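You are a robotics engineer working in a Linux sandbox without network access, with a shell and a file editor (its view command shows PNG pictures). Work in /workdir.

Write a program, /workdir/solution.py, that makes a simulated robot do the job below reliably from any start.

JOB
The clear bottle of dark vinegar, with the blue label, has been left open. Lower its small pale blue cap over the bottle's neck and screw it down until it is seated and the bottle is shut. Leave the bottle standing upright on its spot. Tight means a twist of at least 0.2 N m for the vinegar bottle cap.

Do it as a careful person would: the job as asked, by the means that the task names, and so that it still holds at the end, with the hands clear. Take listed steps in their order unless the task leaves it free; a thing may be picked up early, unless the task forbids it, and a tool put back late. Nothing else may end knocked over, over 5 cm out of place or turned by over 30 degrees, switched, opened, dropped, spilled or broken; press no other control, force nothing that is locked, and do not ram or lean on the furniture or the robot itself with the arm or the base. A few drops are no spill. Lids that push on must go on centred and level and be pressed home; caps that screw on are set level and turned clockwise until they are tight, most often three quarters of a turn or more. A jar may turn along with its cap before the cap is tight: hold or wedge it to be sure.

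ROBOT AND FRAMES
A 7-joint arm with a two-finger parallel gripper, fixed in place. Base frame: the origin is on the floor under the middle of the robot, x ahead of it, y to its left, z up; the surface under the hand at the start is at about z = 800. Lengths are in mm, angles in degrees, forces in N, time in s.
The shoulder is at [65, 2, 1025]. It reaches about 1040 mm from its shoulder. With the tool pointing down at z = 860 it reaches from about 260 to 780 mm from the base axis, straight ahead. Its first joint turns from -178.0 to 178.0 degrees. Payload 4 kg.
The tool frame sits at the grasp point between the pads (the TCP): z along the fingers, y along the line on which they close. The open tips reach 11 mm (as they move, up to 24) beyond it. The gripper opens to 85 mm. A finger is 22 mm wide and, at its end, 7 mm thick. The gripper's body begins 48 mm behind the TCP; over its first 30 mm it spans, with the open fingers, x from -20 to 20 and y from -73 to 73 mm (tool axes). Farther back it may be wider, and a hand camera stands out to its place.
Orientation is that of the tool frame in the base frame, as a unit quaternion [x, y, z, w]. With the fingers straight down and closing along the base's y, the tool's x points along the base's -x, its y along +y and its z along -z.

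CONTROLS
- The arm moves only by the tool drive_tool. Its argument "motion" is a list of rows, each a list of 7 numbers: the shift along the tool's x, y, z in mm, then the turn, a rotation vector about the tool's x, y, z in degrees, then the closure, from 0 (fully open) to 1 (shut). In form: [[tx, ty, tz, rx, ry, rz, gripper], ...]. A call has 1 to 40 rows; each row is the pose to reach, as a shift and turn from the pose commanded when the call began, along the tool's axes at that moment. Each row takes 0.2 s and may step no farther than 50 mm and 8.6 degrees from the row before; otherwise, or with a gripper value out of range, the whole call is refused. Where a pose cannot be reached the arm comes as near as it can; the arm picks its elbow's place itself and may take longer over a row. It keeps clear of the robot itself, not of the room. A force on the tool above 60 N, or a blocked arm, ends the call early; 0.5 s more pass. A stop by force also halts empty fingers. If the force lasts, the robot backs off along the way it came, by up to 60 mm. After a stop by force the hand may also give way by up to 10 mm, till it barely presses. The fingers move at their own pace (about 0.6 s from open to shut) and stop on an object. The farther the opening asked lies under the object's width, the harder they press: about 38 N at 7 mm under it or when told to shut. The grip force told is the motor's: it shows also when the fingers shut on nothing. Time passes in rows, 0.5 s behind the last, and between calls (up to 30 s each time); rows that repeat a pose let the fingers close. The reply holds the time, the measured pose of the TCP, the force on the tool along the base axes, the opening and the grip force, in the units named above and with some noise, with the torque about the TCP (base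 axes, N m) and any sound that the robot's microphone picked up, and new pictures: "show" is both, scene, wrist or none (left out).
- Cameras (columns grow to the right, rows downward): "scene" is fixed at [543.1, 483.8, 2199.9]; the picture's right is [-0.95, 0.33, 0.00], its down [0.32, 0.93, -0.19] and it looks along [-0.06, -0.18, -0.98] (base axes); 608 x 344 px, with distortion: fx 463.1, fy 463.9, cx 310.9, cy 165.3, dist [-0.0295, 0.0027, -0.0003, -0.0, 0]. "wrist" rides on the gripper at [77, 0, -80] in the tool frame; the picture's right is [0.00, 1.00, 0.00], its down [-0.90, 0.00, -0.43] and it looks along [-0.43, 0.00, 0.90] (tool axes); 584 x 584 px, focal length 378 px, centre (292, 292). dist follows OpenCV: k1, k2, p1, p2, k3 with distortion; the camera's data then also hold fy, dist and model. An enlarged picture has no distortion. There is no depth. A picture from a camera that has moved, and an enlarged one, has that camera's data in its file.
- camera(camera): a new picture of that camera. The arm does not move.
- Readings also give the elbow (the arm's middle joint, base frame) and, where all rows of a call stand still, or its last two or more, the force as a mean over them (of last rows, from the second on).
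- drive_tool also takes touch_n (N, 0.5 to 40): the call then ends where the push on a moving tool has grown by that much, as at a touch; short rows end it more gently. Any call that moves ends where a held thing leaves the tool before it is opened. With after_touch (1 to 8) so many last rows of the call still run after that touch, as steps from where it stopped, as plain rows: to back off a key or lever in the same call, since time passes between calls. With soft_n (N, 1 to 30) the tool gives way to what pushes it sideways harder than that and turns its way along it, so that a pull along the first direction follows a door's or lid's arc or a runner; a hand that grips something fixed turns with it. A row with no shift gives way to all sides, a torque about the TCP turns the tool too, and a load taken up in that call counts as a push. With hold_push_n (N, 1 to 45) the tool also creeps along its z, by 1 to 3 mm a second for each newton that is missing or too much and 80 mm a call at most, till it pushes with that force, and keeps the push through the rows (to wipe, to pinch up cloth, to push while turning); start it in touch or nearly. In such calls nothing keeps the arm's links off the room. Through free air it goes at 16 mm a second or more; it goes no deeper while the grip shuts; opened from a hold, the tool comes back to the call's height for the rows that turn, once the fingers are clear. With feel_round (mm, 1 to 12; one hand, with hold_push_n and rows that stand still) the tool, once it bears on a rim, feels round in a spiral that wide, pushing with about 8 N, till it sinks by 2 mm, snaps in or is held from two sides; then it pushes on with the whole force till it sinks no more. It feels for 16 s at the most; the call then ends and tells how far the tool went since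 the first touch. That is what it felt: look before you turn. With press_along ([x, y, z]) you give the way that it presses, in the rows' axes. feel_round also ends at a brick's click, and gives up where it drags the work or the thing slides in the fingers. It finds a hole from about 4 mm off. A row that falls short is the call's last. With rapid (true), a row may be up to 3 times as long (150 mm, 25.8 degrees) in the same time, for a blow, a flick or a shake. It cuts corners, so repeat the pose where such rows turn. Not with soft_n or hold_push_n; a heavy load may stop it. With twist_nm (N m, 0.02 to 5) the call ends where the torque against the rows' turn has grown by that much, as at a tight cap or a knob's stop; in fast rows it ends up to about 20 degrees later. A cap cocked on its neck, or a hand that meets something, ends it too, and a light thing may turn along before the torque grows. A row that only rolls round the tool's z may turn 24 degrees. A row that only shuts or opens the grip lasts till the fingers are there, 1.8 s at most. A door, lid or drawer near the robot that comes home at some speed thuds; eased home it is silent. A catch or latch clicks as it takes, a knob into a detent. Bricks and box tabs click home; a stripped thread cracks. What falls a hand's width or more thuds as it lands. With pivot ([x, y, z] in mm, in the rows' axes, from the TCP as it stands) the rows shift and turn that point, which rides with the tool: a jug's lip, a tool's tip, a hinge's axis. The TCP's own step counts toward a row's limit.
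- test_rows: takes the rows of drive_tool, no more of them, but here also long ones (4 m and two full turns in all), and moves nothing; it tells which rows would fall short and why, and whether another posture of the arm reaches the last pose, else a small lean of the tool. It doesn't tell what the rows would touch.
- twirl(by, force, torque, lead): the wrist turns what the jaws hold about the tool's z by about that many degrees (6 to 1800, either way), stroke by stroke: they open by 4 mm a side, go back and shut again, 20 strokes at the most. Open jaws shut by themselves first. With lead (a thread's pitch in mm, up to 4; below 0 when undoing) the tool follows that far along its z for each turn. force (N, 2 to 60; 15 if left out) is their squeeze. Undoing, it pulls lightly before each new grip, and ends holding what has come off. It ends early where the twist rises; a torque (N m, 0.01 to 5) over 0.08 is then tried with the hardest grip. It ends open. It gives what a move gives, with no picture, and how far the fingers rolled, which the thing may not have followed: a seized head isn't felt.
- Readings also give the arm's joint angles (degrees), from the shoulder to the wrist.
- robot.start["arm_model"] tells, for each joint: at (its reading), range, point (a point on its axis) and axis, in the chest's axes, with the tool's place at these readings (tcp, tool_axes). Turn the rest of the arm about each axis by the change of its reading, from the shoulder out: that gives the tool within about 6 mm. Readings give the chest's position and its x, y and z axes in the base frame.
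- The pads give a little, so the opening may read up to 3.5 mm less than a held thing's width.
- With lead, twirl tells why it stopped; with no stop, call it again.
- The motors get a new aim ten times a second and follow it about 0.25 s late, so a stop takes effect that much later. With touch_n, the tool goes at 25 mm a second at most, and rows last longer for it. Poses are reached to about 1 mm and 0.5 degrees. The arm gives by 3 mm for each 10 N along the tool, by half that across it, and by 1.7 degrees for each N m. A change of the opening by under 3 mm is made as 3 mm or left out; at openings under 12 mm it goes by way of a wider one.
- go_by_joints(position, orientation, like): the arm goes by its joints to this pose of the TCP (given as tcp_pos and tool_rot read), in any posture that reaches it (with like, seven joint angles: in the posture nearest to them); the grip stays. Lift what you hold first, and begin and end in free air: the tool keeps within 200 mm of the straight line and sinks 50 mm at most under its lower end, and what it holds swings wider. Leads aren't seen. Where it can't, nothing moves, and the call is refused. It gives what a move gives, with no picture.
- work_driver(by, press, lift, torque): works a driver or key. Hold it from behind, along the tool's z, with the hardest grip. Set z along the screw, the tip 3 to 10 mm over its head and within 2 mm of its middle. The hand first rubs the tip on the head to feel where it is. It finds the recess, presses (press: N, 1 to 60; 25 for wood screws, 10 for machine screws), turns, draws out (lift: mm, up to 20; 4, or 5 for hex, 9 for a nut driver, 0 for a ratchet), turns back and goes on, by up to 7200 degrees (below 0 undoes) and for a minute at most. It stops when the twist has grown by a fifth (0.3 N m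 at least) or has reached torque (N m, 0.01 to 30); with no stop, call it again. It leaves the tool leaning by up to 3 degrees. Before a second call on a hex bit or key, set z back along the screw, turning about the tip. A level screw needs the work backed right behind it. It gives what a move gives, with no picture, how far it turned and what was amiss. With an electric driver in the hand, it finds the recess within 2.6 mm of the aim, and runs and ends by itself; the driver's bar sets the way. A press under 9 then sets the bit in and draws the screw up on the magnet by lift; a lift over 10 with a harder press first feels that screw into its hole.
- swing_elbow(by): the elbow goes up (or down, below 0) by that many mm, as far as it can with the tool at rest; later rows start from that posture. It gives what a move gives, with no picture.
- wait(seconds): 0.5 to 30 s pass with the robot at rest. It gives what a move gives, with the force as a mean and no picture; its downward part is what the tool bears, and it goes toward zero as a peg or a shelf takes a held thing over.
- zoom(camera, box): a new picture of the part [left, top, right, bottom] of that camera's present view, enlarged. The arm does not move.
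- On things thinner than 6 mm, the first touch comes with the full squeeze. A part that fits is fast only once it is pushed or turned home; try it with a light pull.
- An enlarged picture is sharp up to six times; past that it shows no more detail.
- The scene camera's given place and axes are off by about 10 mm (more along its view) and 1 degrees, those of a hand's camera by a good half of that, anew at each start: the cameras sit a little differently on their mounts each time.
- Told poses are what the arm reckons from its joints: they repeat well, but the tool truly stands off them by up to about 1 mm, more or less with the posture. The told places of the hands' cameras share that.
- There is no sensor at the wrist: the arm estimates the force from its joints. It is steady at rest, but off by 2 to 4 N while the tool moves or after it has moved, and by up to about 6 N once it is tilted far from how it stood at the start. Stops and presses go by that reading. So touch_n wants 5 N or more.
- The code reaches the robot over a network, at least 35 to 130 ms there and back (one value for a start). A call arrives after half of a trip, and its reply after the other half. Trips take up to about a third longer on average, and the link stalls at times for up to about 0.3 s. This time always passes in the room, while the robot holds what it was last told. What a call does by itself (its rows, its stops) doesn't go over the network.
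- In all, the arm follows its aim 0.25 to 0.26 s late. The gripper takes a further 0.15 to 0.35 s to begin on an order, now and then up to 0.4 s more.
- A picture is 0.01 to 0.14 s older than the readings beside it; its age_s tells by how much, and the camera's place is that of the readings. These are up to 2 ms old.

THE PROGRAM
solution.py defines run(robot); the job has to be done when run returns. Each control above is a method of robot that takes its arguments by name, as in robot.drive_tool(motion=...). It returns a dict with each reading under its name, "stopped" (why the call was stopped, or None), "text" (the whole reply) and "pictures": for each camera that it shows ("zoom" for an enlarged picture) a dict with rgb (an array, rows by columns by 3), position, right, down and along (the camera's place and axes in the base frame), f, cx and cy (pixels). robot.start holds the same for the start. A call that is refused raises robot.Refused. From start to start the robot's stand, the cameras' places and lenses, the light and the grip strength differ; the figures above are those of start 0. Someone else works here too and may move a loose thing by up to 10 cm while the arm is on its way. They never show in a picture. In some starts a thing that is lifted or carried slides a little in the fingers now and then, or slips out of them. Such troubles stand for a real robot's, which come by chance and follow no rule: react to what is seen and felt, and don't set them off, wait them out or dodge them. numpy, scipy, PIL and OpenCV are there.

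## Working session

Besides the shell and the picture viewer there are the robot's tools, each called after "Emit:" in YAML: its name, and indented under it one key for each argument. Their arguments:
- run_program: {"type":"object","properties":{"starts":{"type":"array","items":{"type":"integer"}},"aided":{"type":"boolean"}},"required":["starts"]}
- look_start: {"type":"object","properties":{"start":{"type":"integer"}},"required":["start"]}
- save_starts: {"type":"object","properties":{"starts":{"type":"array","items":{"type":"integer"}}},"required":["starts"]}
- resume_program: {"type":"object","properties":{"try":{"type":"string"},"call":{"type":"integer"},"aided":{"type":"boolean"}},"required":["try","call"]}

Start 0 reads:
clock: 0.0
tcp_pos: [375.3, 32.6, 1165.8]
tool_rot: [0.0, 1.0, 0.0, 0.001]
contact_force: [0.0, 0.0, 0.0]
torque: [0.0, 0.0, 0.0]
opening: 85.1
gripper_force: 0.1
joint angles: [114.9, -28.7, 68.8, 85.6, 27.5, 103.9, 138.3]
elbow: [152.0, -174.1, 1397.0]
chest position: [-0.1, -0.1, 1024.7]
chest axes: [[1.0, 0.0004, 0.0], [-0.0004, 1.0, 0.0], [0.0, 0.0, 1.0]]
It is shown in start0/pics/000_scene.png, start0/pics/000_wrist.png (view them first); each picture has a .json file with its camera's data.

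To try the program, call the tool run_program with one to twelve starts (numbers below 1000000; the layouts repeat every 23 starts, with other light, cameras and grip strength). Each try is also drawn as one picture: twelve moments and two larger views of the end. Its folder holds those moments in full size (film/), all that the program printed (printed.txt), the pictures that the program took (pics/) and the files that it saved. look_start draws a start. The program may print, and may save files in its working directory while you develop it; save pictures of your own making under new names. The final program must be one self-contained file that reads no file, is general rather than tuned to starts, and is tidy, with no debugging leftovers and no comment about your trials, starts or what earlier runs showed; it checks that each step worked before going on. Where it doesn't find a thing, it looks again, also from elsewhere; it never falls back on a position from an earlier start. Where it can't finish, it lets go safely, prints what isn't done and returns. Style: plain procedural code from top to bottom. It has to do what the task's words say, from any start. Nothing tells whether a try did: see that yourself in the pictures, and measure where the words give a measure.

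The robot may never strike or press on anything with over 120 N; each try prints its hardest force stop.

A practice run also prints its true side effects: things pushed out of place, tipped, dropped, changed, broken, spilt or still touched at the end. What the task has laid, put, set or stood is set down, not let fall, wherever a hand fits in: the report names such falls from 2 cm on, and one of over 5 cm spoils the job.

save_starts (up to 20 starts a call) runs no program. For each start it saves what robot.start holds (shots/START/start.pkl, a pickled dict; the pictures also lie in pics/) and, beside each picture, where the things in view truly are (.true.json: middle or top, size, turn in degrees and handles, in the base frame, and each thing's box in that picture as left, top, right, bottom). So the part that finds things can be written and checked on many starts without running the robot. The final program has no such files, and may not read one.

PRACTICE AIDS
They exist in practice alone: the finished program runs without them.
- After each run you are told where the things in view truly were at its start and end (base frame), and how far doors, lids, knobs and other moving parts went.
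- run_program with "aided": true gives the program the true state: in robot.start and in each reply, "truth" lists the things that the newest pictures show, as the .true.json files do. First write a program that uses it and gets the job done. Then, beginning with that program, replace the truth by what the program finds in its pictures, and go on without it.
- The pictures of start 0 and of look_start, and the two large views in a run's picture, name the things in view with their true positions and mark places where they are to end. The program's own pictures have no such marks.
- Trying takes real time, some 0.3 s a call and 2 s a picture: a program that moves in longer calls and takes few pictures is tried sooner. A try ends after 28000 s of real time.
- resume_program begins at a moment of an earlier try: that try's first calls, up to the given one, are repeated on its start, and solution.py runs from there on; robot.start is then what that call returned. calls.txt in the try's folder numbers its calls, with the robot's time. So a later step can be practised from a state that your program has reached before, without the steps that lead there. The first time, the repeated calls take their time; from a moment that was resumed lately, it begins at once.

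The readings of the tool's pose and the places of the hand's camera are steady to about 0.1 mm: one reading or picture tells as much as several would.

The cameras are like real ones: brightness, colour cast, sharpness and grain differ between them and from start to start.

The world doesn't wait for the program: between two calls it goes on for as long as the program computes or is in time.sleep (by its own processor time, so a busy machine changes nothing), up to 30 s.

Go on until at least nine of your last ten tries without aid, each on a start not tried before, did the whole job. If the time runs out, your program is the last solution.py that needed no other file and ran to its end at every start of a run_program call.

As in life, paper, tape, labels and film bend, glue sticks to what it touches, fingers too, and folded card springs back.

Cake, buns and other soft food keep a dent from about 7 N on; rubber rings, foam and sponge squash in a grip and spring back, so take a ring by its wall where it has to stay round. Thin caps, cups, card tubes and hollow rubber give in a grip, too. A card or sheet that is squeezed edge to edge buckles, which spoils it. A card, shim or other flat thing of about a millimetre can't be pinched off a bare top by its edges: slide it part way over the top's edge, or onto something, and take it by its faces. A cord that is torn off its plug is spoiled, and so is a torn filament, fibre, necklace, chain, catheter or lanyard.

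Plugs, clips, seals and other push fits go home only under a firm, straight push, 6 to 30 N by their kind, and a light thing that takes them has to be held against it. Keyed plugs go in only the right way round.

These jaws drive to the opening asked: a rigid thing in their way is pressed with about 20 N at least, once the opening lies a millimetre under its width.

```bash
cd /workdir; ls -laR . | head -50; cat start0/pics/*.json; nproc; free -g; python3 -c "import cv2,scipy,numpy;print(cv2.__version__,scipy.__version__,numpy.__version__)"
```

```text
.:
total 16
drwxr-xr-x  4 agent agent 4096 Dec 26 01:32 .
drwxr-xr-x 22 root  root  4096 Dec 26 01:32 ..
drwxr-xr-x  2 agent agent 4096 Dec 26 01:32 pics
drwxr-xr-x  3 agent agent 4096 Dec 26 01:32 start0

./pics:
total 8
drwxr-xr-x 2 agent agent 4096 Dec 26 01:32 .
drwxr-xr-x 4 agent agent 4096 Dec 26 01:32 ..

./start0:
total 12
drwxr-xr-x 3 agent agent 4096 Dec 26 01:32 .
drwxr-xr-x 4 agent agent 4096 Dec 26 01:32 ..
drwxr-xr-x 2 agent agent 4096 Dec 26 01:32 pics

./start0/pics:
total 920
drwxr-xr-x 2 agent agent   4096 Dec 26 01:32 .
drwxr-xr-x 3 agent agent   4096 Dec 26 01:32 ..
-rw-r--r-- 1 agent agent    273 Jan  1  1970 000_scene.json
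-rw-r--r-- 1 agent agent 381969 Jan  1  1970 000_scene.png
-rw-r--r-- 1 agent agent    188 Jan  1  1970 000_wrist.json
-rw-r--r-- 1 agent agent 538755 Jan  1  1970 000_wrist.png
{"position": [543.1, 483.8, 2199.9], "right": [-0.9456, 0.3253, 0.0], "down": [0.3195, 0.9289, -0.1871], "along": [-0.0608, -0.1769, -0.9823], "f": 463.1, "cx": 310.9, "cy": 165.3, "fy": 463.9, "dist": [-0.0295, 0.0027, -0.0003, -0.0, 0], "model": "radial", "age_s": 0.051}{"position": [298.6, 32.0, 1245.5], "right": [0.0, 1.0, 0.0008], "down": [0.9015, -0.0003, 0.4328], "along": [0.4328, 0.0006, -0.9015], "f": 377.5, "cx": 292.0, "cy": 292.0, "age_s": 0.03}2
               total        used        free      shared  buff/cache   available
Mem:               3           0           3           0           0           3
Swap:              0           0           0
4.12.0 1.16.1 2.3.5
```

View /workdir/start0/pics/000_scene.png

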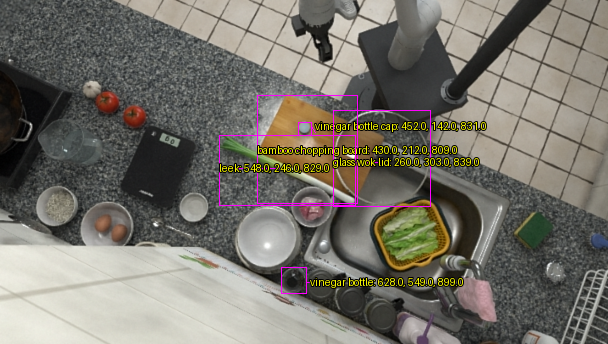

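View /workdir/start0/pics/000_wrist.png

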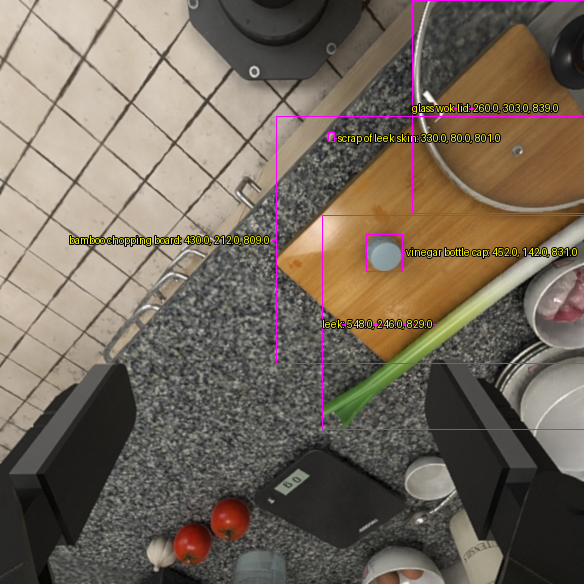

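Emit:
save_starts:
  starts: [0,1,2,3,4,5,6,7,8,9,10,11,12,13,14,15,16,17,18,19]

```text
shots/0: start.pkl, pics/000_scene.true.json, pics/000_wrist.true.json
shots/1: start.pkl, pics/000_scene.true.json, pics/000_wrist.true.json
shots/2: start.pkl, pics/000_scene.true.json, pics/000_wrist.true.json
shots/3: start.pkl, pics/000_scene.true.json, pics/000_wrist.true.json
shots/4: start.pkl, pics/000_scene.true.json, pics/000_wrist.true.json
shots/5: start.pkl, pics/000_scene.true.json, pics/000_wrist.true.json
shots/6: start.pkl, pics/000_scene.true.json, pics/000_wrist.true.json
shots/7: start.pkl, pics/000_scene.true.json, pics/000_wrist.true.json
shots/8: start.pkl, pics/000_scene.true.json, pics/000_wrist.true.json
shots/9: start.pkl, pics/000_scene.true.json, pics/000_wrist.true.json
shots/10: start.pkl, pics/000_scene.true.json, pics/000_wrist.true.json
shots/11: start.pkl, pics/000_scene.true.json, pics/000_wrist.true.json
shots/12: start.pkl, pics/000_scene.true.json, pics/000_wrist.true.json
shots/13: start.pkl, pics/000_scene.true.json, pics/000_wrist.true.json
shots/14: start.pkl, pics/000_scene.true.json, pics/000_wrist.true.json
shots/15: start.pkl, pics/000_scene.true.json, pics/000_wrist.true.json
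shots/16: start.pkl, pics/000_scene.true.json, pics/000_wrist.true.json
shots/17: start.pkl, pics/000_scene.true.json, pics/000_wrist.true.json
shots/18: start.pkl, pics/000_scene.true.json, pics/000_wrist.true.json
shots/19: start.pkl, pics/000_scene.true.json, pics/000_wrist.true.json
```

Emit:
look_start:
  start: 1

```text
clock: 0.0
tcp_pos: [31.2, 374.7, 1173.0]
tool_rot: [0.0, 1.0, 0.0, 0.0]
contact_force: [0.0, 0.0, 0.0]
torque: [0.0, 0.0, 0.0]
opening: 85.3
gripper_force: 0.0
joint angles: [95.6, 8.7, 1.8, 73.6, -0.3, 97.7, 86.1]
elbow: [59.1, 63.9, 1441.0]
chest position: [-0.0, 0.2, 1024.7]
chest axes: [[1.0, 0.0, 0.0], [0.0, 1.0, 0.0], [0.0, 0.0, 1.0]]
pictures: runs/002_start1/pics/000_scene.png, runs/002_start1/pics/000_wrist.png
```

Emit:
save_starts:
  starts: [20,21,22,23,24,25,26,27,28,29,30,31,32,33,34,35,36,37,38,39]

```text
shots/20: start.pkl, pics/000_scene.true.json, pics/000_wrist.true.json
shots/21: start.pkl, pics/000_scene.true.json, pics/000_wrist.true.json
shots/22: start.pkl, pics/000_scene.true.json, pics/000_wrist.true.json
shots/23: start.pkl, pics/000_scene.true.json, pics/000_wrist.true.json
shots/24: start.pkl, pics/000_scene.true.json, pics/000_wrist.true.json
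shots/25: start.pkl, pics/000_scene.true.json, pics/000_wrist.true.json
shots/26: start.pkl, pics/000_scene.true.json, pics/000_wrist.true.json
shots/27: start.pkl, pics/000_scene.true.json, pics/000_wrist.true.json
shots/28: start.pkl, pics/000_scene.true.json, pics/000_wrist.true.json
shots/29: start.pkl, pics/000_scene.true.json, pics/000_wrist.true.json
shots/30: start.pkl, pics/000_scene.true.json, pics/000_wrist.true.json
shots/31: start.pkl, pics/000_scene.true.json, pics/000_wrist.true.json
shots/32: start.pkl, pics/000_scene.true.json, pics/000_wrist.true.json
shots/33: start.pkl, pics/000_scene.true.json, pics/000_wrist.true.json
shots/34: start.pkl, pics/000_scene.true.json, pics/000_wrist.true.json
shots/35: start.pkl, pics/000_scene.true.json, pics/000_wrist.true.json
shots/36: start.pkl, pics/000_scene.true.json, pics/000_wrist.true.json
shots/37: start.pkl, pics/000_scene.true.json, pics/000_wrist.true.json
shots/38: start.pkl, pics/000_scene.true.json, pics/000_wrist.true.json
shots/39: start.pkl, pics/000_scene.true.json, pics/000_wrist.true.json
```

```bash
cd /workdir; ls shots/0 shots/0/pics; cat shots/0/pics/*true.json; python3 -c "
import pickle
d=pickle.load(open('shots/0/start.pkl','rb'))
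for k,v in d.items():
    if k!='pictures': print(k,v)
    else:
        for c,p in v.items(): print(c,{a:(b if a!='rgb' else b.shape) for a,b in p.items()})
"
```

```text
shots/0:
pics
start.pkl

shots/0/pics:
000_scene.json
000_scene.png
000_scene.true.json
000_wrist.json
000_wrist.png
000_wrist.true.json
{"time_s": 0.0, "things": [{"name": "vinegar bottle", "centre": [628.0, 549.0, 899.0], "size": [62.0, 62.0, 198.0], "yaw": -31.0, "tilt": 0, "foot_top_z": [800.0, 998.0], "box": [281, 267, 306, 293]}, {"name": "vinegar bottle cap", "centre": [452.0, 142.0, 831.0], "size": [36.0, 34.0, 27.0], "yaw": -45.0, "tilt": 0, "foot_top_z": [818.0, 845.0], "box": [298, 122, 311, 135]}, {"name": "scrap of leek skin", "centre": [330.0, 80.0, 801.0], "size": [8.0, 5.0, 3.0], "yaw": -40.0, "tilt": 0, "foot_top_z": [800.0, 803.0]}, {"name": "bamboo chopping board", "centre": [430.0, 212.0, 809.0], "size": [333.0, 229.0, 18.0], "yaw": -45.0, "tilt": 0, "foot_top_z": [800.0, 818.0], "box": [257, 95, 357, 203]}, {"name": "leek", "centre": [548.0, 246.0, 829.0], "size": [436.0, 44.0, 23.0], "yaw": -45.0, "tilt": 0, "foot_top_z": [818.0, 841.0], "box": [219, 135, 355, 205]}, {"name": "glass wok lid", "centre": [260.0, 303.0, 839.0], "size": [295.0, 295.0, 56.0], "yaw": -45.0, "tilt": 5, "foot_top_z": [796.0, 883.0], "box": [333, 110, 430, 206]}]}{"time_s": 0.0, "things": [{"name": "vinegar bottle", "centre": [628.0, 549.0, 899.0], "size": [62.0, 62.0, 198.0], "yaw": -31.0, "tilt": 0, "foot_top_z": [800.0, 998.0]}, {"name": "vinegar bottle cap", "centre": [452.0, 142.0, 831.0], "size": [36.0, 34.0, 27.0], "yaw": -45.0, "tilt": 0, "foot_top_z": [818.0, 845.0], "box": [366, 234, 402, 271]}, {"name": "scrap of leek skin", "centre": [330.0, 80.0, 801.0], "size": [8.0, 5.0, 3.0], "yaw": -40.0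, "tilt": 0, "foot_top_z": [800.0, 803.0], "box": [328, 132, 334, 141]}, {"name": "bamboo chopping board", "centre": [430.0, 212.0, 809.0], "size": [333.0, 229.0, 18.0], "yaw": -45.0, "tilt": 0, "foot_top_z": [800.0, 818.0], "box": [276, 116, 584, 363]}, {"name": "leek", "centre": [548.0, 246.0, 829.0], "size": [436.0, 44.0, 23.0], "yaw": -45.0, "tilt": 0, "foot_top_z": [818.0, 841.0], "box": [322, 215, 584, 429]}, {"name": "glass wok lid", "centre": [260.0, 303.0, 839.0], "size": [295.0, 295.0, 56.0], "yaw": -45.0, "tilt": 5, "foot_top_z": [796.0, 883.0], "box": [412, 0, 584, 213]}]}stopped None
text clock: 0.0
tcp_pos: [375.3, 32.6, 1165.8]
tool_rot: [0.0, 1.0, 0.0, 0.001]
contact_force: [0.0, 0.0, 0.0]
torque: [0.0, 0.0, 0.0]
opening: 85.1
gripper_force: 0.1
joint angles: [114.9, -28.7, 68.8, 85.6, 27.5, 103.9, 138.3]
elbow: [152.0, -174.1, 1397.0]
chest position: [-0.1, -0.1, 1024.7]
chest axes: [[1.0, 0.0004, 0.0], [-0.0004, 1.0, 0.0], [0.0, 0.0, 1.0]]
clock 0.0
tcp_pos [375.3, 32.6, 1165.8]
tool_rot [0.0, 1.0, 0.0, 0.001]
contact_force [0.0, 0.0, 0.0]
torque [0.0, 0.0, 0.0]
opening 85.1
gripper_force 0.1
joint angles [114.9, -28.7, 68.8, 85.6, 27.5, 103.9, 138.3]
elbow [152.0, -174.1, 1397.0]
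chest position [-0.1, -0.1, 1024.7]
chest axes [[1.0, 0.0004, 0.0], [-0.0004, 1.0, 0.0], [0.0, 0.0, 1.0]]
scene {'position': array([ 543.1,  483.8, 2199.9]), 'right': array([-0.9456,  0.3253,  0.    ]), 'down': array([ 0.3195,  0.9289, -0.1871]), 'along': array([-0.0608, -0.1769, -0.9823]), 'f': 463.1, 'cx': 310.9, 'cy': 165.3, 'fy': 463.9, 'dist': array([-0.0295,  0.0027, -0.0003, -0.    ,  0.    ]), 'model': 'radial', 'age_s': 0.051, 'rgb': (344, 608, 3)}
wrist {'position': array([ 298.6,   32. , 1245.5]), 'right': array([0.e+00, 1.e+00, 8.e-04]), 'down': array([ 9.015e-01, -3.000e-04,  4.328e-01]), 'along': array([ 4.328e-01,  6.000e-04, -9.015e-01]), 'f': 377.5, 'cx': 292.0, 'cy': 292.0, 'age_s': 0.03, 'rgb': (584, 584, 3)}
arm_model {'at': [114.92, -28.68, 68.77, 85.59, 27.48, 103.86, 138.29], 'range': [[-175.0, 175.0], [-126.0, 126.0], [-175.0, 175.0], [2.0, 145.0], [-175.0, 175.0], [-117.0, 117.0], [-175.0, 175.0]], 'point': [[60.0, 0.0, -128.4], [64.9, 2.3, 0.0], [113.2, -86.6, 184.6], [151.5, -174.4, 372.0], [298.3, -36.2, 425.0], [374.9, 32.3, 450.5], [375.1, 32.5, 283.1]], 'axis': [[0.0, 0.0, 1.0], [-0.9069, -0.4214, 0.0], [-0.2023, 0.4353, -0.8773], [-0.673, 0.5889, 0.4474], [-0.7249, -0.6454, -0.2408], [-0.6649, 0.7469, -0.0006], [-0.0014, -0.0005, 1.0]], 'slides': [False, False, False, False, False, False, False], 'tcp': [375.2, 32.6, 141.0], 'tool_axes': [[-1.0, 0.0006, -0.0014], [0.0006, 1.0, 0.0005], [0.0014, 0.0005, -1.0]]}
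```

View /workdir/runs/002_start1/pics/000_scene.png

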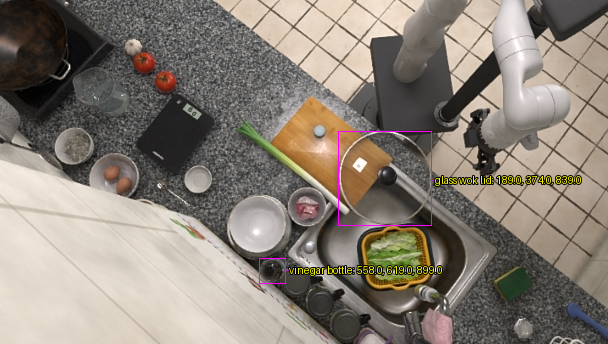

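View /workdir/runs/002_start1/pics/000_wrist.png

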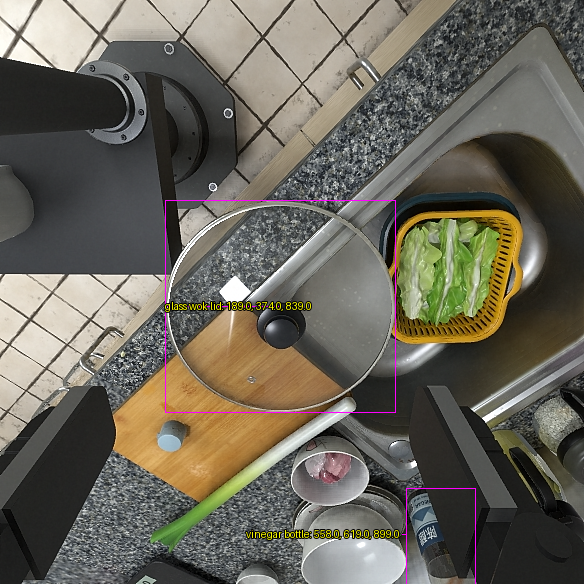

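```bash
cd /workdir; mkdir -p dev; cat > dev/mont.py <<'E'
import pickle,json,numpy as np,cv2
ims=[];ws=[]
for s in range(40):
    d=pickle.load(open(f'shots/{s}/start.pkl','rb'))
    th={}
    for c in ('scene','wrist'):
        for t in json.load(open(f'shots/{s}/pics/000_{c}.true.json'))['things']: th[t['name']]=t
    b=th.get('vinegar bottle');c=th.get('vinegar bottle cap')
    sc=d['pictures']['scene']
    print(s,d['tcp_pos'],'B',b and (b['centre'],b['yaw'],b['foot_top_z']),'C',c and (c['centre'],c['yaw'],c['tilt']),'cam',sc['position'],np.round(sc['along'],2), [k for k in th if 'vinegar' not in k and s<0])
    im=sc['rgb'].copy();cv2.putText(im,str(s),(5,25),0,1,(255,255,0),2);ims.append(im)
    im=d['pictures']['wrist']['rgb'].copy();cv2.putText(im,str(s),(5,45),0,1.5,(255,255,0),3);ws.append(cv2.resize(im,(400,400),interpolation=cv2.INTER_AREA))
for k in range(2):
    m=np.vstack([np.hstack(ims[12*k+3*i:12*k+3*i+3]) for i in range(4)]);cv2.imwrite(f'dev/scene{k}.png',m[...,::-1])
    m=np.vstack([np.hstack(ws[12*k+4*i:12*k+4*i+4]) for i in range(3)]);cv2.imwrite(f'dev/wrist{k}.png',m[...,::-1])
E
python3 dev/mont.py
```

```text
0 [375.3, 32.6, 1165.8] B ([628.0, 549.0, 899.0], -31.0, [800.0, 998.0]) C ([452.0, 142.0, 831.0], -45.0, 0) cam [ 543.1  483.8 2199.9] [-0.06 -0.18 -0.98] []
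1 [31.2, 374.7, 1173.0] B ([558.0, 619.0, 899.0], -31.0, [800.0, 998.0]) C None cam [ 433.9  575.  2234.9] [-0.02 -0.2  -0.98] []
2 [255.1, 276.7, 1135.1] B ([593.0, 584.0, 899.0], -31.0, [800.0, 998.0]) C ([417.0, 177.0, 831.0], -45.0, 0) cam [ 569.3  484.6 2198.1] [-0.13 -0.14 -0.98] []
3 [117.1, 357.5, 1107.9] B ([628.0, 549.0, 899.0], -31.0, [800.0, 998.0]) C None cam [ 583.1  464.6 1859.5] [-0.15 -0.19 -0.97] []
4 [348.8, 140.9, 1162.9] B ([558.0, 619.0, 899.0], -31.0, [800.0, 998.0]) C ([382.0, 212.0, 831.0], -45.0, 0) cam [ 478.3  524.7 2205.6] [-0.06 -0.16 -0.99] []
5 [176.0, 332.7, 1132.8] B ([593.0, 584.0, 899.0], -31.0, [800.0, 998.0]) C ([417.0, 177.0, 831.0], -45.0, 0) cam [ 485.3  539.2 1848.9] [-0.14 -0.21 -0.97] []
6 [180.8, 329.7, 1107.9] B ([628.0, 549.0, 899.0], -31.0, [800.0, 998.0]) C ([452.0, 142.0, 831.0], -45.0, 0) cam [ 415.5   83.5 1841.3] [ 0.    0.27 -0.96] []
7 [433.2, 154.9, 1172.6] B ([557.0, 619.0, 899.0], -31.0, [800.0, 998.0]) C ([382.0, 212.0, 831.0], -45.0, 0) cam [ 526.5  358.  1869.9] [-0.14  0.01 -0.99] []
8 [381.2, 234.0, 1176.2] B ([593.0, 584.0, 899.0], -31.0, [800.0, 998.0]) C ([417.0, 177.0, 831.0], -45.0, 0) cam [ 555.8  127.4 1834.6] [-0.19  0.26 -0.95] []
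9 [302.1, 224.2, 1201.7] B ([628.0, 548.0, 899.0], -31.0, [800.0, 998.0]) C ([453.0, 141.0, 831.0], -45.0, 0) cam [ 461.4   11.2 1821.6] [-0.04  0.36 -0.93] []
10 [334.7, 315.8, 1108.2] B ([557.0, 619.0, 899.0], -31.0, [800.0, 998.0]) C ([382.0, 212.0, 831.0], -45.0, 0) cam [ 581.6  156.8 1820.4] [-0.25  0.25 -0.93] []
11 [296.9, 351.2, 1107.7] B ([593.0, 584.0, 899.0], -31.0, [800.0, 998.0]) C ([417.0, 177.0, 831.0], -45.0, 0) cam [ 644.7  194.3 1825.2] [-0.28  0.18 -0.94] []
12 [354.7, 125.6, 1141.2] B ([558.0, 619.0, 899.0], -31.0, [800.0, 998.0]) C ([382.0, 212.0, 831.0], -45.0, 0) cam [ 522.4  493.  2207.6] [-0.11 -0.12 -0.99] []
13 [338.6, 163.9, 1137.3] B ([593.0, 584.0, 899.0], -31.0, [800.0, 998.0]) C ([417.0, 177.0, 831.0], -45.0, 0) cam [ 350.4  391.3 1864.4] [ 0.11 -0.08 -0.99] []
14 [8.4, 375.5, 1186.4] B ([557.0, 619.0, 899.0], -31.0, [800.0, 998.0]) C None cam [ 531.5  490.8 2233.7] [-0.12 -0.11 -0.99] []
15 [257.6, 273.3, 1108.0] B ([593.0, 584.0, 899.0], -31.0, [800.0, 998.0]) C ([417.0, 177.0, 831.0], -45.0, 0) cam [ 543.4   37.5 1808.5] [-0.19  0.37 -0.91] []
16 [359.2, 276.4, 1190.6] B ([557.0, 619.0, 899.0], -31.0, [800.0, 998.0]) C ([382.0, 212.0, 831.0], -45.0, 0) cam [ 582.8  149.6 1818.2] [-0.26  0.26 -0.93] []
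17 [161.8, 339.9, 1108.1] B ([593.0, 584.0, 899.0], -31.0, [800.0, 998.0]) C ([417.0, 177.0, 831.0], -45.0, 0) cam [ 428.3  587.3 1844.5] [-0.05 -0.31 -0.95] []
18 [170.8, 334.4, 1107.7] B ([557.0, 619.0, 899.0], -31.0, [800.0, 998.0]) C ([382.0, 212.0, 831.0], -45.0, 0) cam [ 709.5  126.7 2149. ] [-0.3   0.21 -0.93] []
19 [388.1, 245.4, 1108.0] B ([593.0, 584.0, 899.0], -31.0, [800.0, 998.0]) C ([417.0, 177.0, 831.0], -45.0, 0) cam [ 524.4  521.2 1837. ] [-0.07 -0.15 -0.99] []
20 [134.5, 351.5, 1173.4] B ([558.0, 619.0, 899.0], -31.0, [800.0, 998.0]) C ([382.0, 212.0, 831.0], -45.0, 0) cam [ 495.1  556.7 1850.9] [-0.18 -0.19 -0.97] []
21 [370.0, 273.3, 1177.7] B ([593.0, 584.0, 899.0], -31.0, [800.0, 998.0]) C ([417.0, 177.0, 831.0], -45.0, 0) cam [ 500.1  379.4 1863.7] [-0.09 -0.05 -0.99] []
22 [376.4, 19.6, 1172.9] B ([593.0, 584.0, 899.0], -31.0, [800.0, 998.0]) C ([417.0, 177.0, 831.0], -45.0, 0) cam [ 676.3  178.6 1838. ] [-0.31  0.19 -0.93] []
23 [55.4, 372.5, 1107.8] B ([628.0, 549.0, 899.0], -31.0, [800.0, 998.0]) C None cam [ 542.3  143.2 1852.9] [-0.16  0.24 -0.96] []
24 [40.2, 374.2, 1139.6] B ([557.0, 619.0, 899.0], -31.0, [800.0, 998.0]) C None cam [ 411.2  149.6 1854. ] [-0.06  0.25 -0.97] []
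25 [353.2, 129.2, 1148.6] B ([593.0, 584.0, 899.0], -31.0, [800.0, 998.0]) C ([417.0, 177.0, 831.0], -45.0, 0) cam [ 124.1  403.6 1810.1] [ 0.42 -0.13 -0.9 ] []
26 [302.2, 223.8, 1195.1] B ([628.0, 549.0, 899.0], -31.0, [800.0, 998.0]) C ([452.0, 142.0, 831.0], -45.0, 0) cam [ 756.5  278.6 1809.6] [-0.37  0.05 -0.93] []
27 [227.0, 300.2, 1131.9] B ([557.0, 619.0, 899.0], -31.0, [800.0, 998.0]) C ([382.0, 212.0, 831.0], -45.0, 0) cam [ 315.5  446.2 1863.2] [ 0.11 -0.1  -0.99] []
28 [353.9, 128.7, 1160.4] B ([593.0, 584.0, 899.0], -31.0, [800.0, 998.0]) C ([417.0, 177.0, 831.0], -45.0, 0) cam [ 405.3  235.2 1866. ] [ 0.03  0.11 -0.99] []
29 [348.0, 143.3, 1167.5] B ([628.0, 549.0, 899.0], -31.0, [800.0, 998.0]) C ([452.0, 142.0, 831.0], -45.0, 0) cam [ 648.2  147.6 1833.2] [-0.25  0.19 -0.95] []
30 [398.9, 228.6, 1140.1] B ([557.0, 619.0, 899.0], -31.0, [800.0, 998.0]) C ([382.0, 212.0, 831.0], -45.0, 0) cam [ 512.1  531.6 1840.2] [-0.13 -0.21 -0.97] []
31 [366.0, 87.0, 1198.4] B ([593.0, 584.0, 899.0], -31.0, [800.0, 998.0]) C ([417.0, 177.0, 831.0], -45.0, 0) cam [ 496.5  551.9 2195. ] [-0.05 -0.21 -0.98] []
32 [241.9, 288.1, 1107.9] B ([628.0, 549.0, 899.0], -31.0, [800.0, 998.0]) C ([452.0, 142.0, 831.0], -45.0, 0) cam [ 522.1  532.9 1829. ] [-0.13 -0.26 -0.96] []
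33 [160.6, 340.1, 1173.7] B ([557.0, 619.0, 899.0], -31.0, [800.0, 998.0]) C ([382.0, 212.0, 831.0], -45.0, 0) cam [ 729.7   91.9 2133.6] [-0.33  0.24 -0.91] []
34 [491.0, 168.5, 1129.0] B ([593.0, 584.0, 899.0], -31.0, [800.0, 998.0]) C ([417.0, 177.0, 831.0], -45.0, 0) cam [ 331.9  628.1 2173.5] [ 0.09 -0.26 -0.96] []
35 [388.3, 245.9, 1162.9] B ([557.0, 619.0, 899.0], -31.0, [800.0, 998.0]) C ([382.0, 212.0, 831.0], -45.0, 0) cam [ 292.4  435.7 1862.1] [ 0.12 -0.08 -0.99] []
36 [272.0, 259.3, 1178.0] B ([593.0, 584.0, 899.0], -31.0, [800.0, 998.0]) C ([417.0, 177.0, 831.0], -45.0, 0) cam [ 480.7  374.9 1865.9] [-0.06 -0.06 -1.  ] []
37 [70.7, 369.4, 1107.7] B ([557.0, 619.0, 899.0], -31.0, [800.0, 998.0]) C ([382.0, 212.0, 831.0], -45.0, 0) cam [ 325.3  698.6 1838.2] [ 0.05 -0.4  -0.91] []
38 [378.1, 276.1, 1163.9] B ([593.0, 584.0, 899.0], -31.0, [800.0, 998.0]) C ([417.0, 177.0, 831.0], -45.0, 0) cam [ 582.8  208.9 1845.3] [-0.2   0.15 -0.97] []
39 [56.7, 371.9, 1108.2] B ([558.0, 619.0, 899.0], -31.0, [800.0, 998.0]) C None cam [ 363.3  114.5 1844. ] [-0.04  0.29 -0.96] []
```

View /workdir/dev/scene0.png

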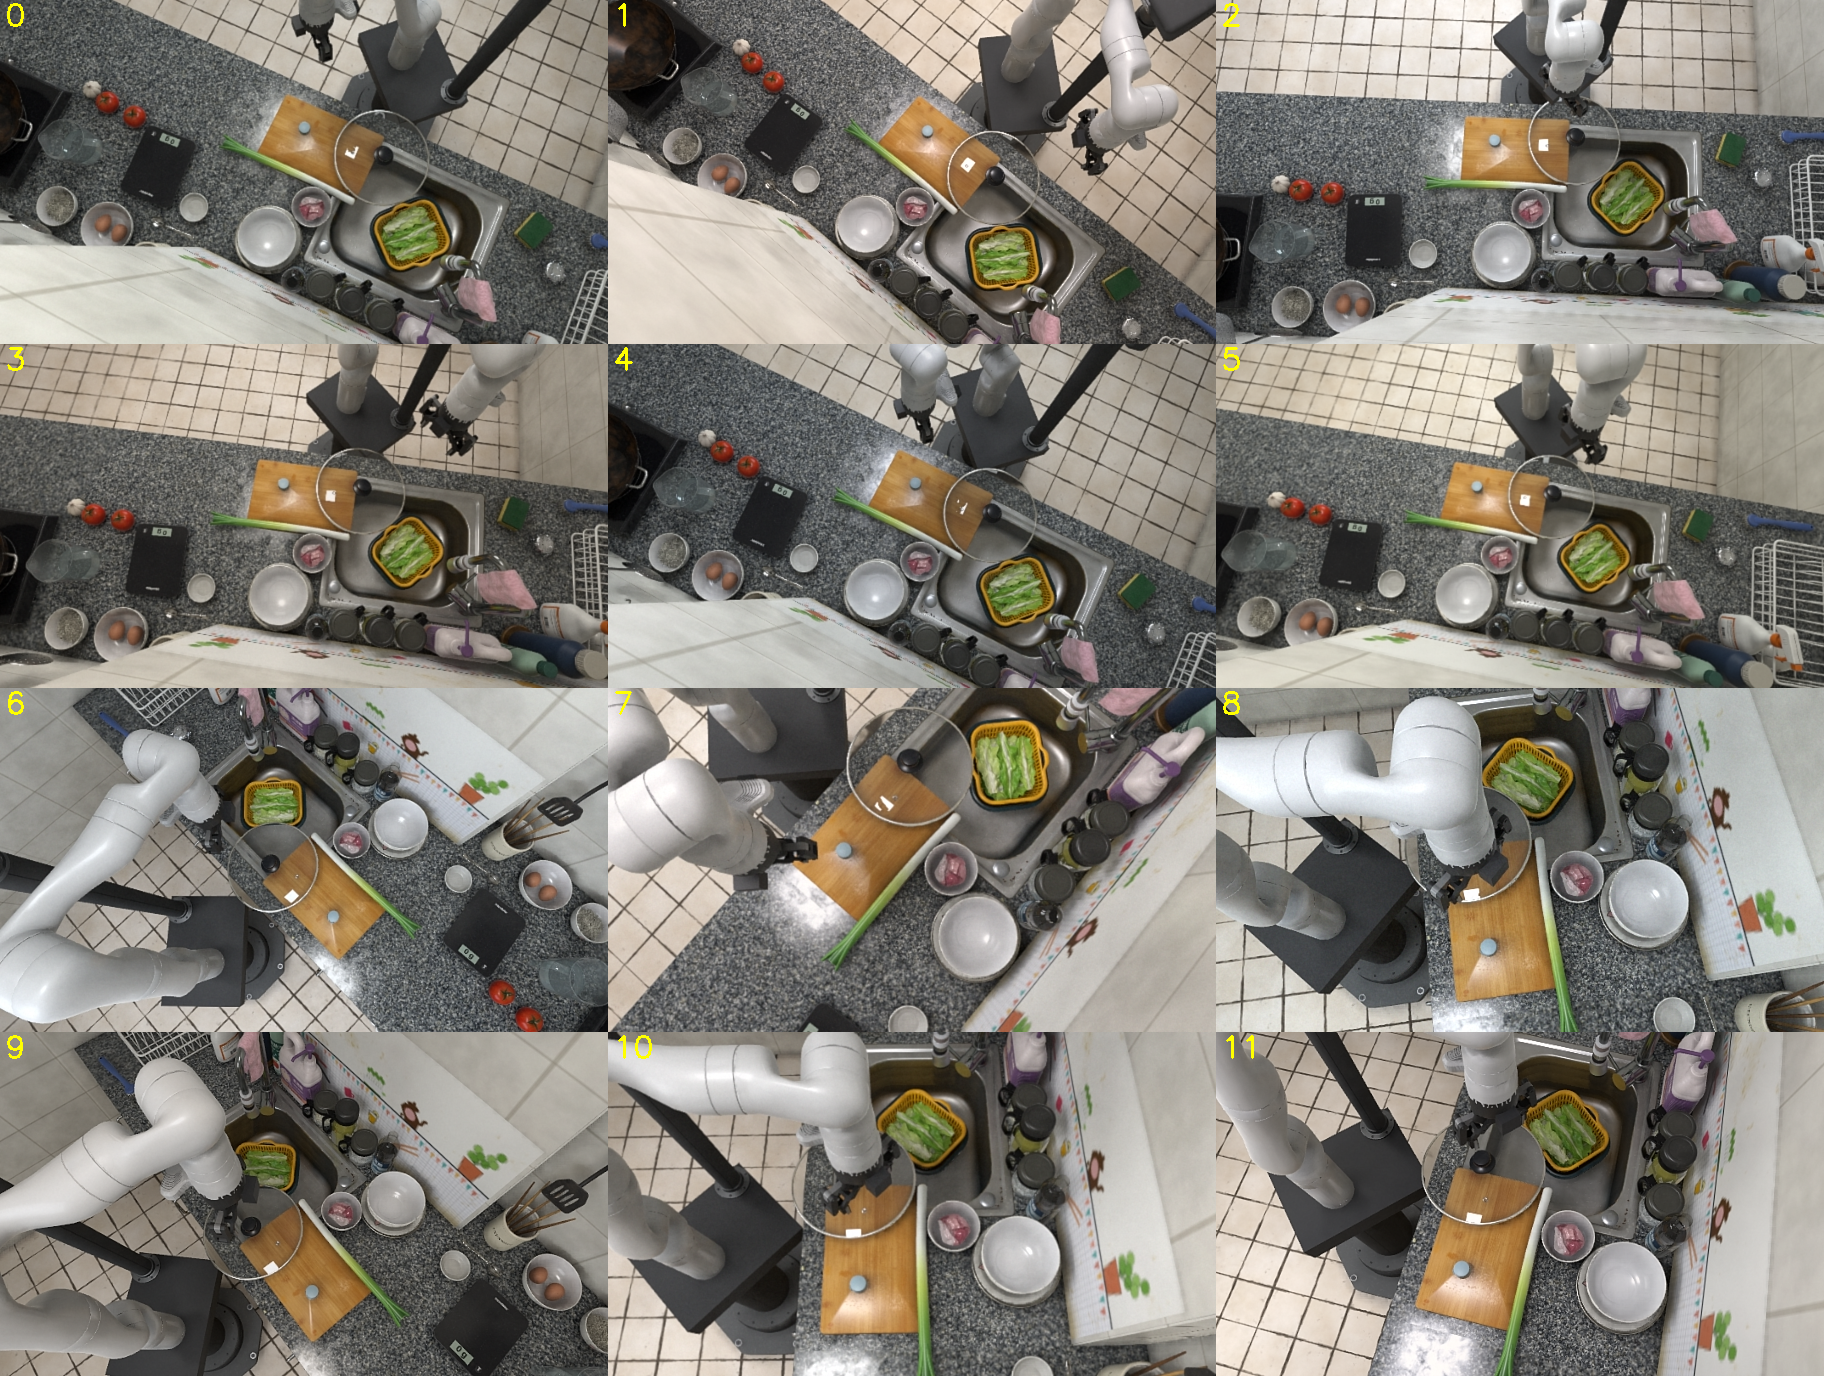

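View /workdir/dev/wrist0.png

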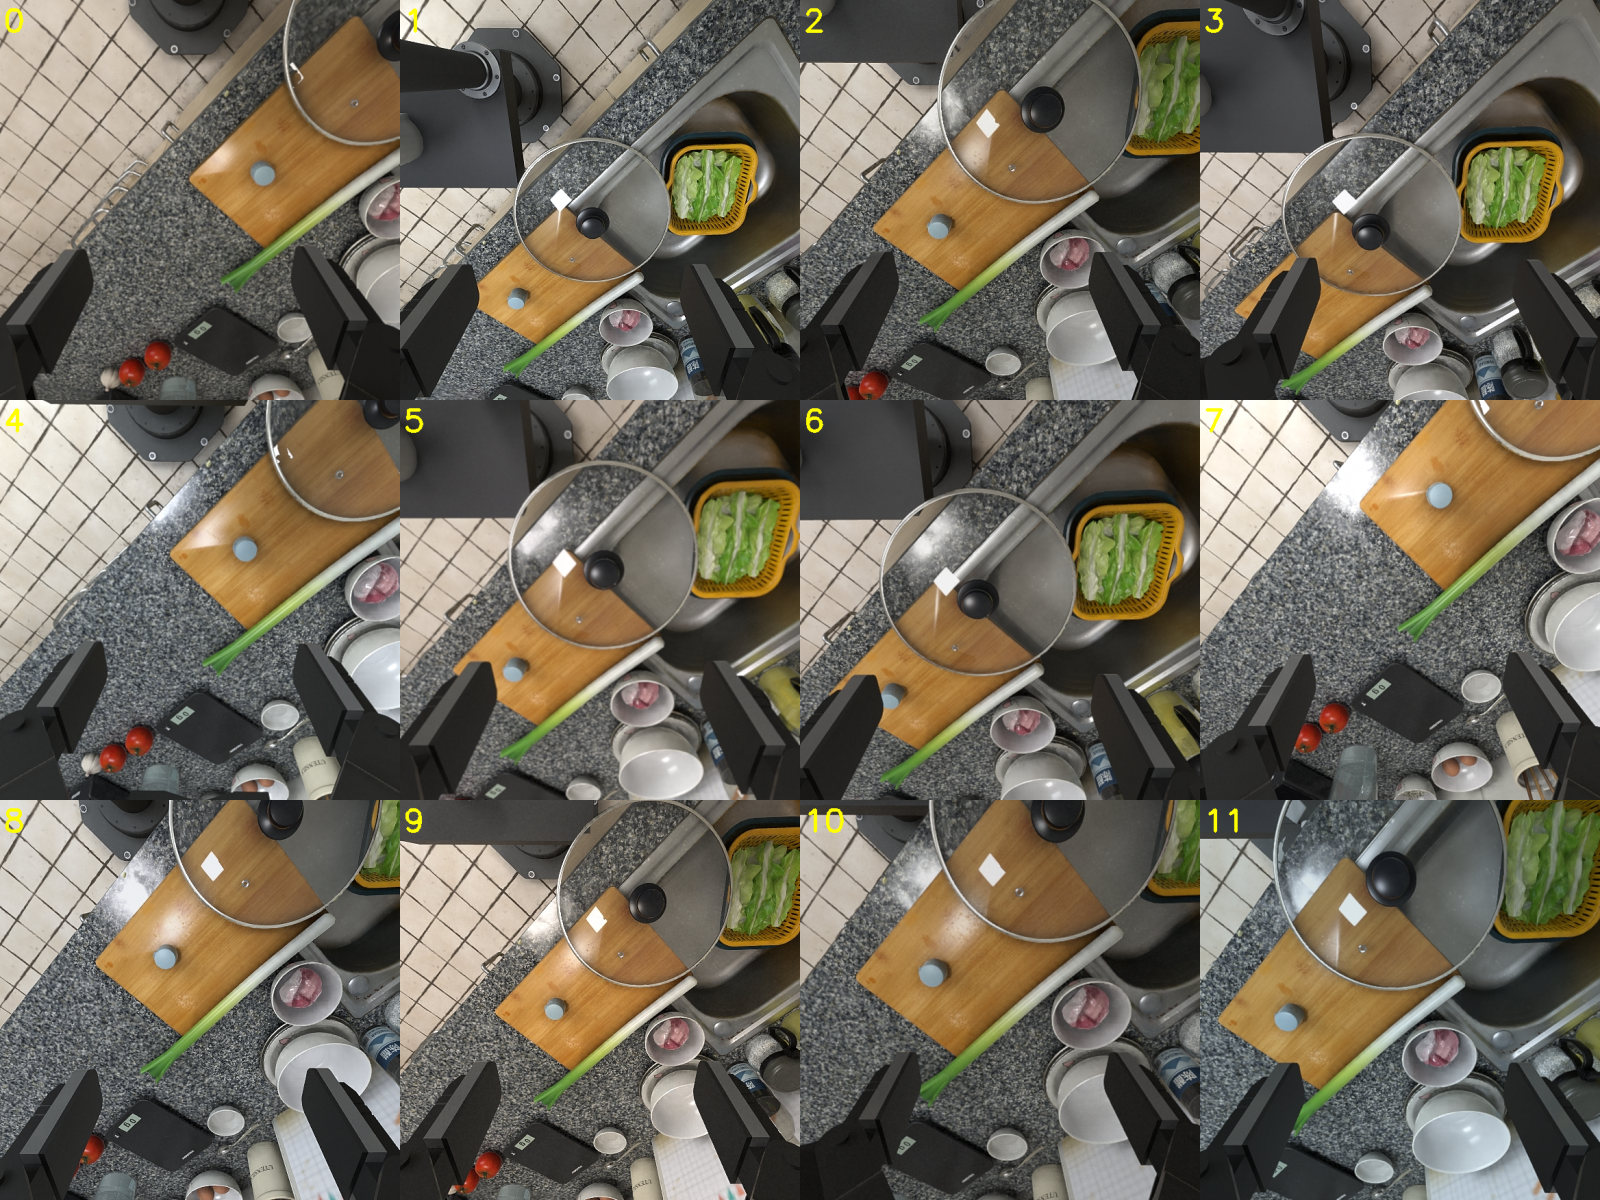

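```bash
cd /workdir; cat > dev/lib.py <<'E'
import numpy as np, cv2, time
from scipy.spatial.transform import Rotation as Rot
def frame(az,tilt,up=False):
    a,t=np.radians([az,tilt])
    z=np.array([np.sin(t)*np.cos(a),np.sin(t)*np.sin(a),-np.cos(t)]);y=np.array([-np.sin(a),np.cos(a),0])
    if up:y=-y
    return np.column_stack([np.cross(y,z),y,z])
def pose(r): return np.array(r['tcp_pos'],float),Rot.from_quat(r['tool_rot']).as_matrix()
def rows_to(r,p,R,g,step=40,turn=7.5):
    p0,R0=pose(r)
    d=R0.T@(np.array(p)-p0);w=Rot.from_matrix(R0.T@R).as_rotvec(degrees=True)
    n=int(max(1,np.ceil(np.linalg.norm(d)/step),np.ceil(np.linalg.norm(w)/turn)))
    return [[*(d*k/n).tolist(),*(w*k/n).tolist(),g] for k in range(1,n+1)]
def move(robot,r,p,R,g,step=40,turn=7.5,**kw):
    rows=rows_to(r,p,R,g,step,turn)
    r=robot.drive_tool(motion=rows[:40],**kw)
    p1,R1=pose(r)
    print('move',np.round(p,1),'err',np.round(p1-p,1),np.round(Rot.from_matrix(R1@R.T).as_rotvec(degrees=True),1),'F',r['contact_force'],'T',r['torque'],'op',r['opening'],'J',r['joint angles'],r['stopped'])
    return r
def truth(r,name):
    t=r['truth']
    if isinstance(t,dict): t=t['things']
    for x in t:
        if x['name']==name: return x
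E
cat dev/lib.py > solution.py; cat >> solution.py <<'E'
def run(robot):
    r=robot.start
    print(r['truth'])
    B=np.array([593,584,998.])
    u=np.array([1,1,0])/2**.5
    r=move(robot,r,B-330*u+[0,0,130],frame(45,40),0,show='both')
    r=move(robot,r,B-150*u+[0,0,60],frame(45,45),0,show='wrist')
    print(r['text']); print(r['truth'])
    for tilt in (25,30,35,45,60):
      for az in (-15,0,15,45,75,90,105):
        t=robot.test_rows(motion=rows_to(r,B+[0,0,10],frame(az,tilt),0))
        print(tilt,az,t['text'][:200].replace('\n',' | '))
    r=move(robot,r,B-80*u+[0,0,40],frame(45,45),0,show='wrist')
    robot.zoom(camera='wrist',box=[192,250,392,450])
    for az in (10,80):
        R=frame(az,45); h=np.array([np.cos(np.radians(az)),np.sin(np.radians(az)),0])
        r=move(robot,r,B-100*h+[0,0,60],R,0,show='both')
E
```

```text
(no output)
```

Emit:
run_program:
  starts: [2]
  aided: true

```text
start 2: the program ran to its end; ended at 15 s after 41 calls; force stops 0; side effects: none; picture: runs/004_start2/film.png
truly, at the start (base frame, mm): vinegar bottle middle [593.0, 584.0, 899.0], turned -31.0 degrees; glass wok lid middle [225.0, 338.0, 839.0], turned -45.0 degrees; bamboo chopping board middle [395.0, 247.0, 809.0], turned -45.0 degrees; vinegar bottle cap middle [417.0, 177.0, 831.0], turned -45.0 degrees; scrap of leek skin middle [295.0, 116.0, 801.0], turned -40.0 degrees; small rice bowl middle [478.0, 409.0, 828.0], turned -65.0 degrees; piece of raw pork middle [480.0, 412.0, 824.0]; leek middle [513.0, 281.0, 829.0], turned -45.0 degrees
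truly, at the end (base frame, mm): vinegar bottle middle [593.0, 584.0, 899.0], turned -31.0 degrees; salt jar lid middle [524.0, 624.0, 896.0], turned to -0.0 degrees (shut 0.0, open 85.0); large soup bowl middle [624.0, 449.0, 855.0], turned 105.0 degrees; oil jug lid middle [461.0, 682.0, 962.0], turned to -0.0 degrees (shut 0.0, open 85.0); white china plate middle [626.0, 451.0, 823.0], turned -41.0 degrees; white china plate middle [628.0, 452.0, 817.0], turned 55.0 degrees; glass salt jar middle [512.0, 624.0, 845.0], turned -179.0 degrees; steel plate middle [630.0, 454.0, 812.0], turned -45.0 degrees; piece of raw pork middle [480.0, 412.0, 824.0]; small rice bowl middle [478.0, 409.0, 828.0], turned -65.0 degrees; glass oil jug middle [451.0, 678.0, 877.0], turned -160.0 degrees; leek middle [513.0, 281.0, 829.0], turned -45.0 degrees; sugar jar lid middle [396.0, 757.0, 896.0], turned to -0.0 degrees (shut 0.0, open 85.0); glass sugar jar middle [385.0, 755.0, 845.0], turned -167.0 degrees; dish soap pump middle [337.0, 807.0, 1042.0], slid to -0.0 (shut 0.0, open 16.0); bamboo chopping board middle [395.0, 247.0, 809.0], turned -45.0 degrees
truly, parts that move: oil jug lid turns from 0 (shut) to 85 (open) degrees: -0 at the start, -0 to -0 on the way, -0 at the end; salt jar lid turns from 0 (shut) to 85 (open) degrees: -0 at the start, -0 to -0 on the way, -0 at the end; sugar jar lid turns from 0 (shut) to 85 (open) degrees: -0 at the start, -0 to -0 on the way, -0 at the end; dish soap pump slides from 0 (shut) to 16 (open) mm: -0 at the start, -0 to -0 on the way, -0 at the end
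s; no clear posture reaches the last pose from here; it does with the tool turned by [24.0, -7
35 0 every row is in reach
35 15 every row is in reach
35 45 every row is in reach
35 75 would fall short: row 5 (row 5: joint 7 at its end (1 is at the shoulder); short by 21.0 mm and 4.0 degrees; another posture of the arm reaches the last pose)
35 90 would fall short: row 5, 6, 7 (row 5: joint 7 at its end (1 is at the shoulder); short by 7.0 mm and 2.0 degrees; another posture of the arm reaches the last pose)
35 105 would fall short: row 5, 6, 7, 8, 9 (row 5: joint 7 at its end (1 is at the shoulder); short by 3.0 mm and 1.0 degrees; no clear posture reaches the last pose from here; it does with the tool turned b
45 -15 would fall short: row 9 (row 9: the arm is stretched; short by 4.0 mm and 2.0 degrees; no clear posture reaches the last pose from here; it does with the tool turned by [10.0, -3.0, 11.0] degrees abou
45 0 every row is in reach
45 15 every row is in reach
45 45 every row is in reach
45 75 would fall short: row 4 (row 4: joint 7 at its end (1 is at the shoulder); short by 7.0 mm and 2.0 degrees; another posture of the arm reaches the last pose)
45 90 would fall short: row 5, 6 (row 5: joint 7 at its end (1 is at the shoulder); short by 19.0 mm and 6.0 degrees; another posture of the arm reaches the last pose)
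45 105 would fall short: row 5, 6, 7, 8 (row 5: joint 7 at its end (1 is at the shoulder); short by 10.0 mm and 4.0 degrees; another posture of the arm reaches the last pose)
60 -15 every row is in reach
60 0 every row is in reach
60 15 every row is in reach
60 45 every row is in reach
60 75 every row is in reach
60 90 would fall short: row 6, 7 (row 6: joint 7 at its end (1 is at the shoulder); short by 18.0 mm and 5.0 degrees; another posture of the arm reaches the last pose)
60 105 would fall short: row 6, 7, 8, 9 (row 6: joint 7 at its end (1 is at the shoulder); short by 14.0 mm and 6.0 degrees; another posture of the arm reaches the last pose)
move [ 536.4  527.4 1038. ] err [-0.6  0.2  1.2] [ 0.2 -0.2 -0.3] F [-0.5, -1.3, 0.8] T [0.1, 0.07, -0.09] op 85.2 J [44.1, 29.9, -8.1, 85.6, 21.7, 20.7, 158.0] None
move [ 494.5  566.6 1058. ] err [ 2.1 -1.4 -2.1] [ 0.2 -0.2 -0.1] F [0.6, -1.4, 1.7] T [0.24, 0.29, 0.03] op 85.2 J [79.3, 40.2, 24.6, 65.6, 25.5, 50.9, 114.2] None
move [ 575.6  485.5 1058. ] err [-6.7  7.3  0.5] [-0.1  0.4 -4.8] F [0.2, -1.0, -0.8] T [0.07, 0.2, -0.09] op 85.2 J [2.2, 74.3, -110.8, 72.3, 83.3, 69.4, 175.6] None
```

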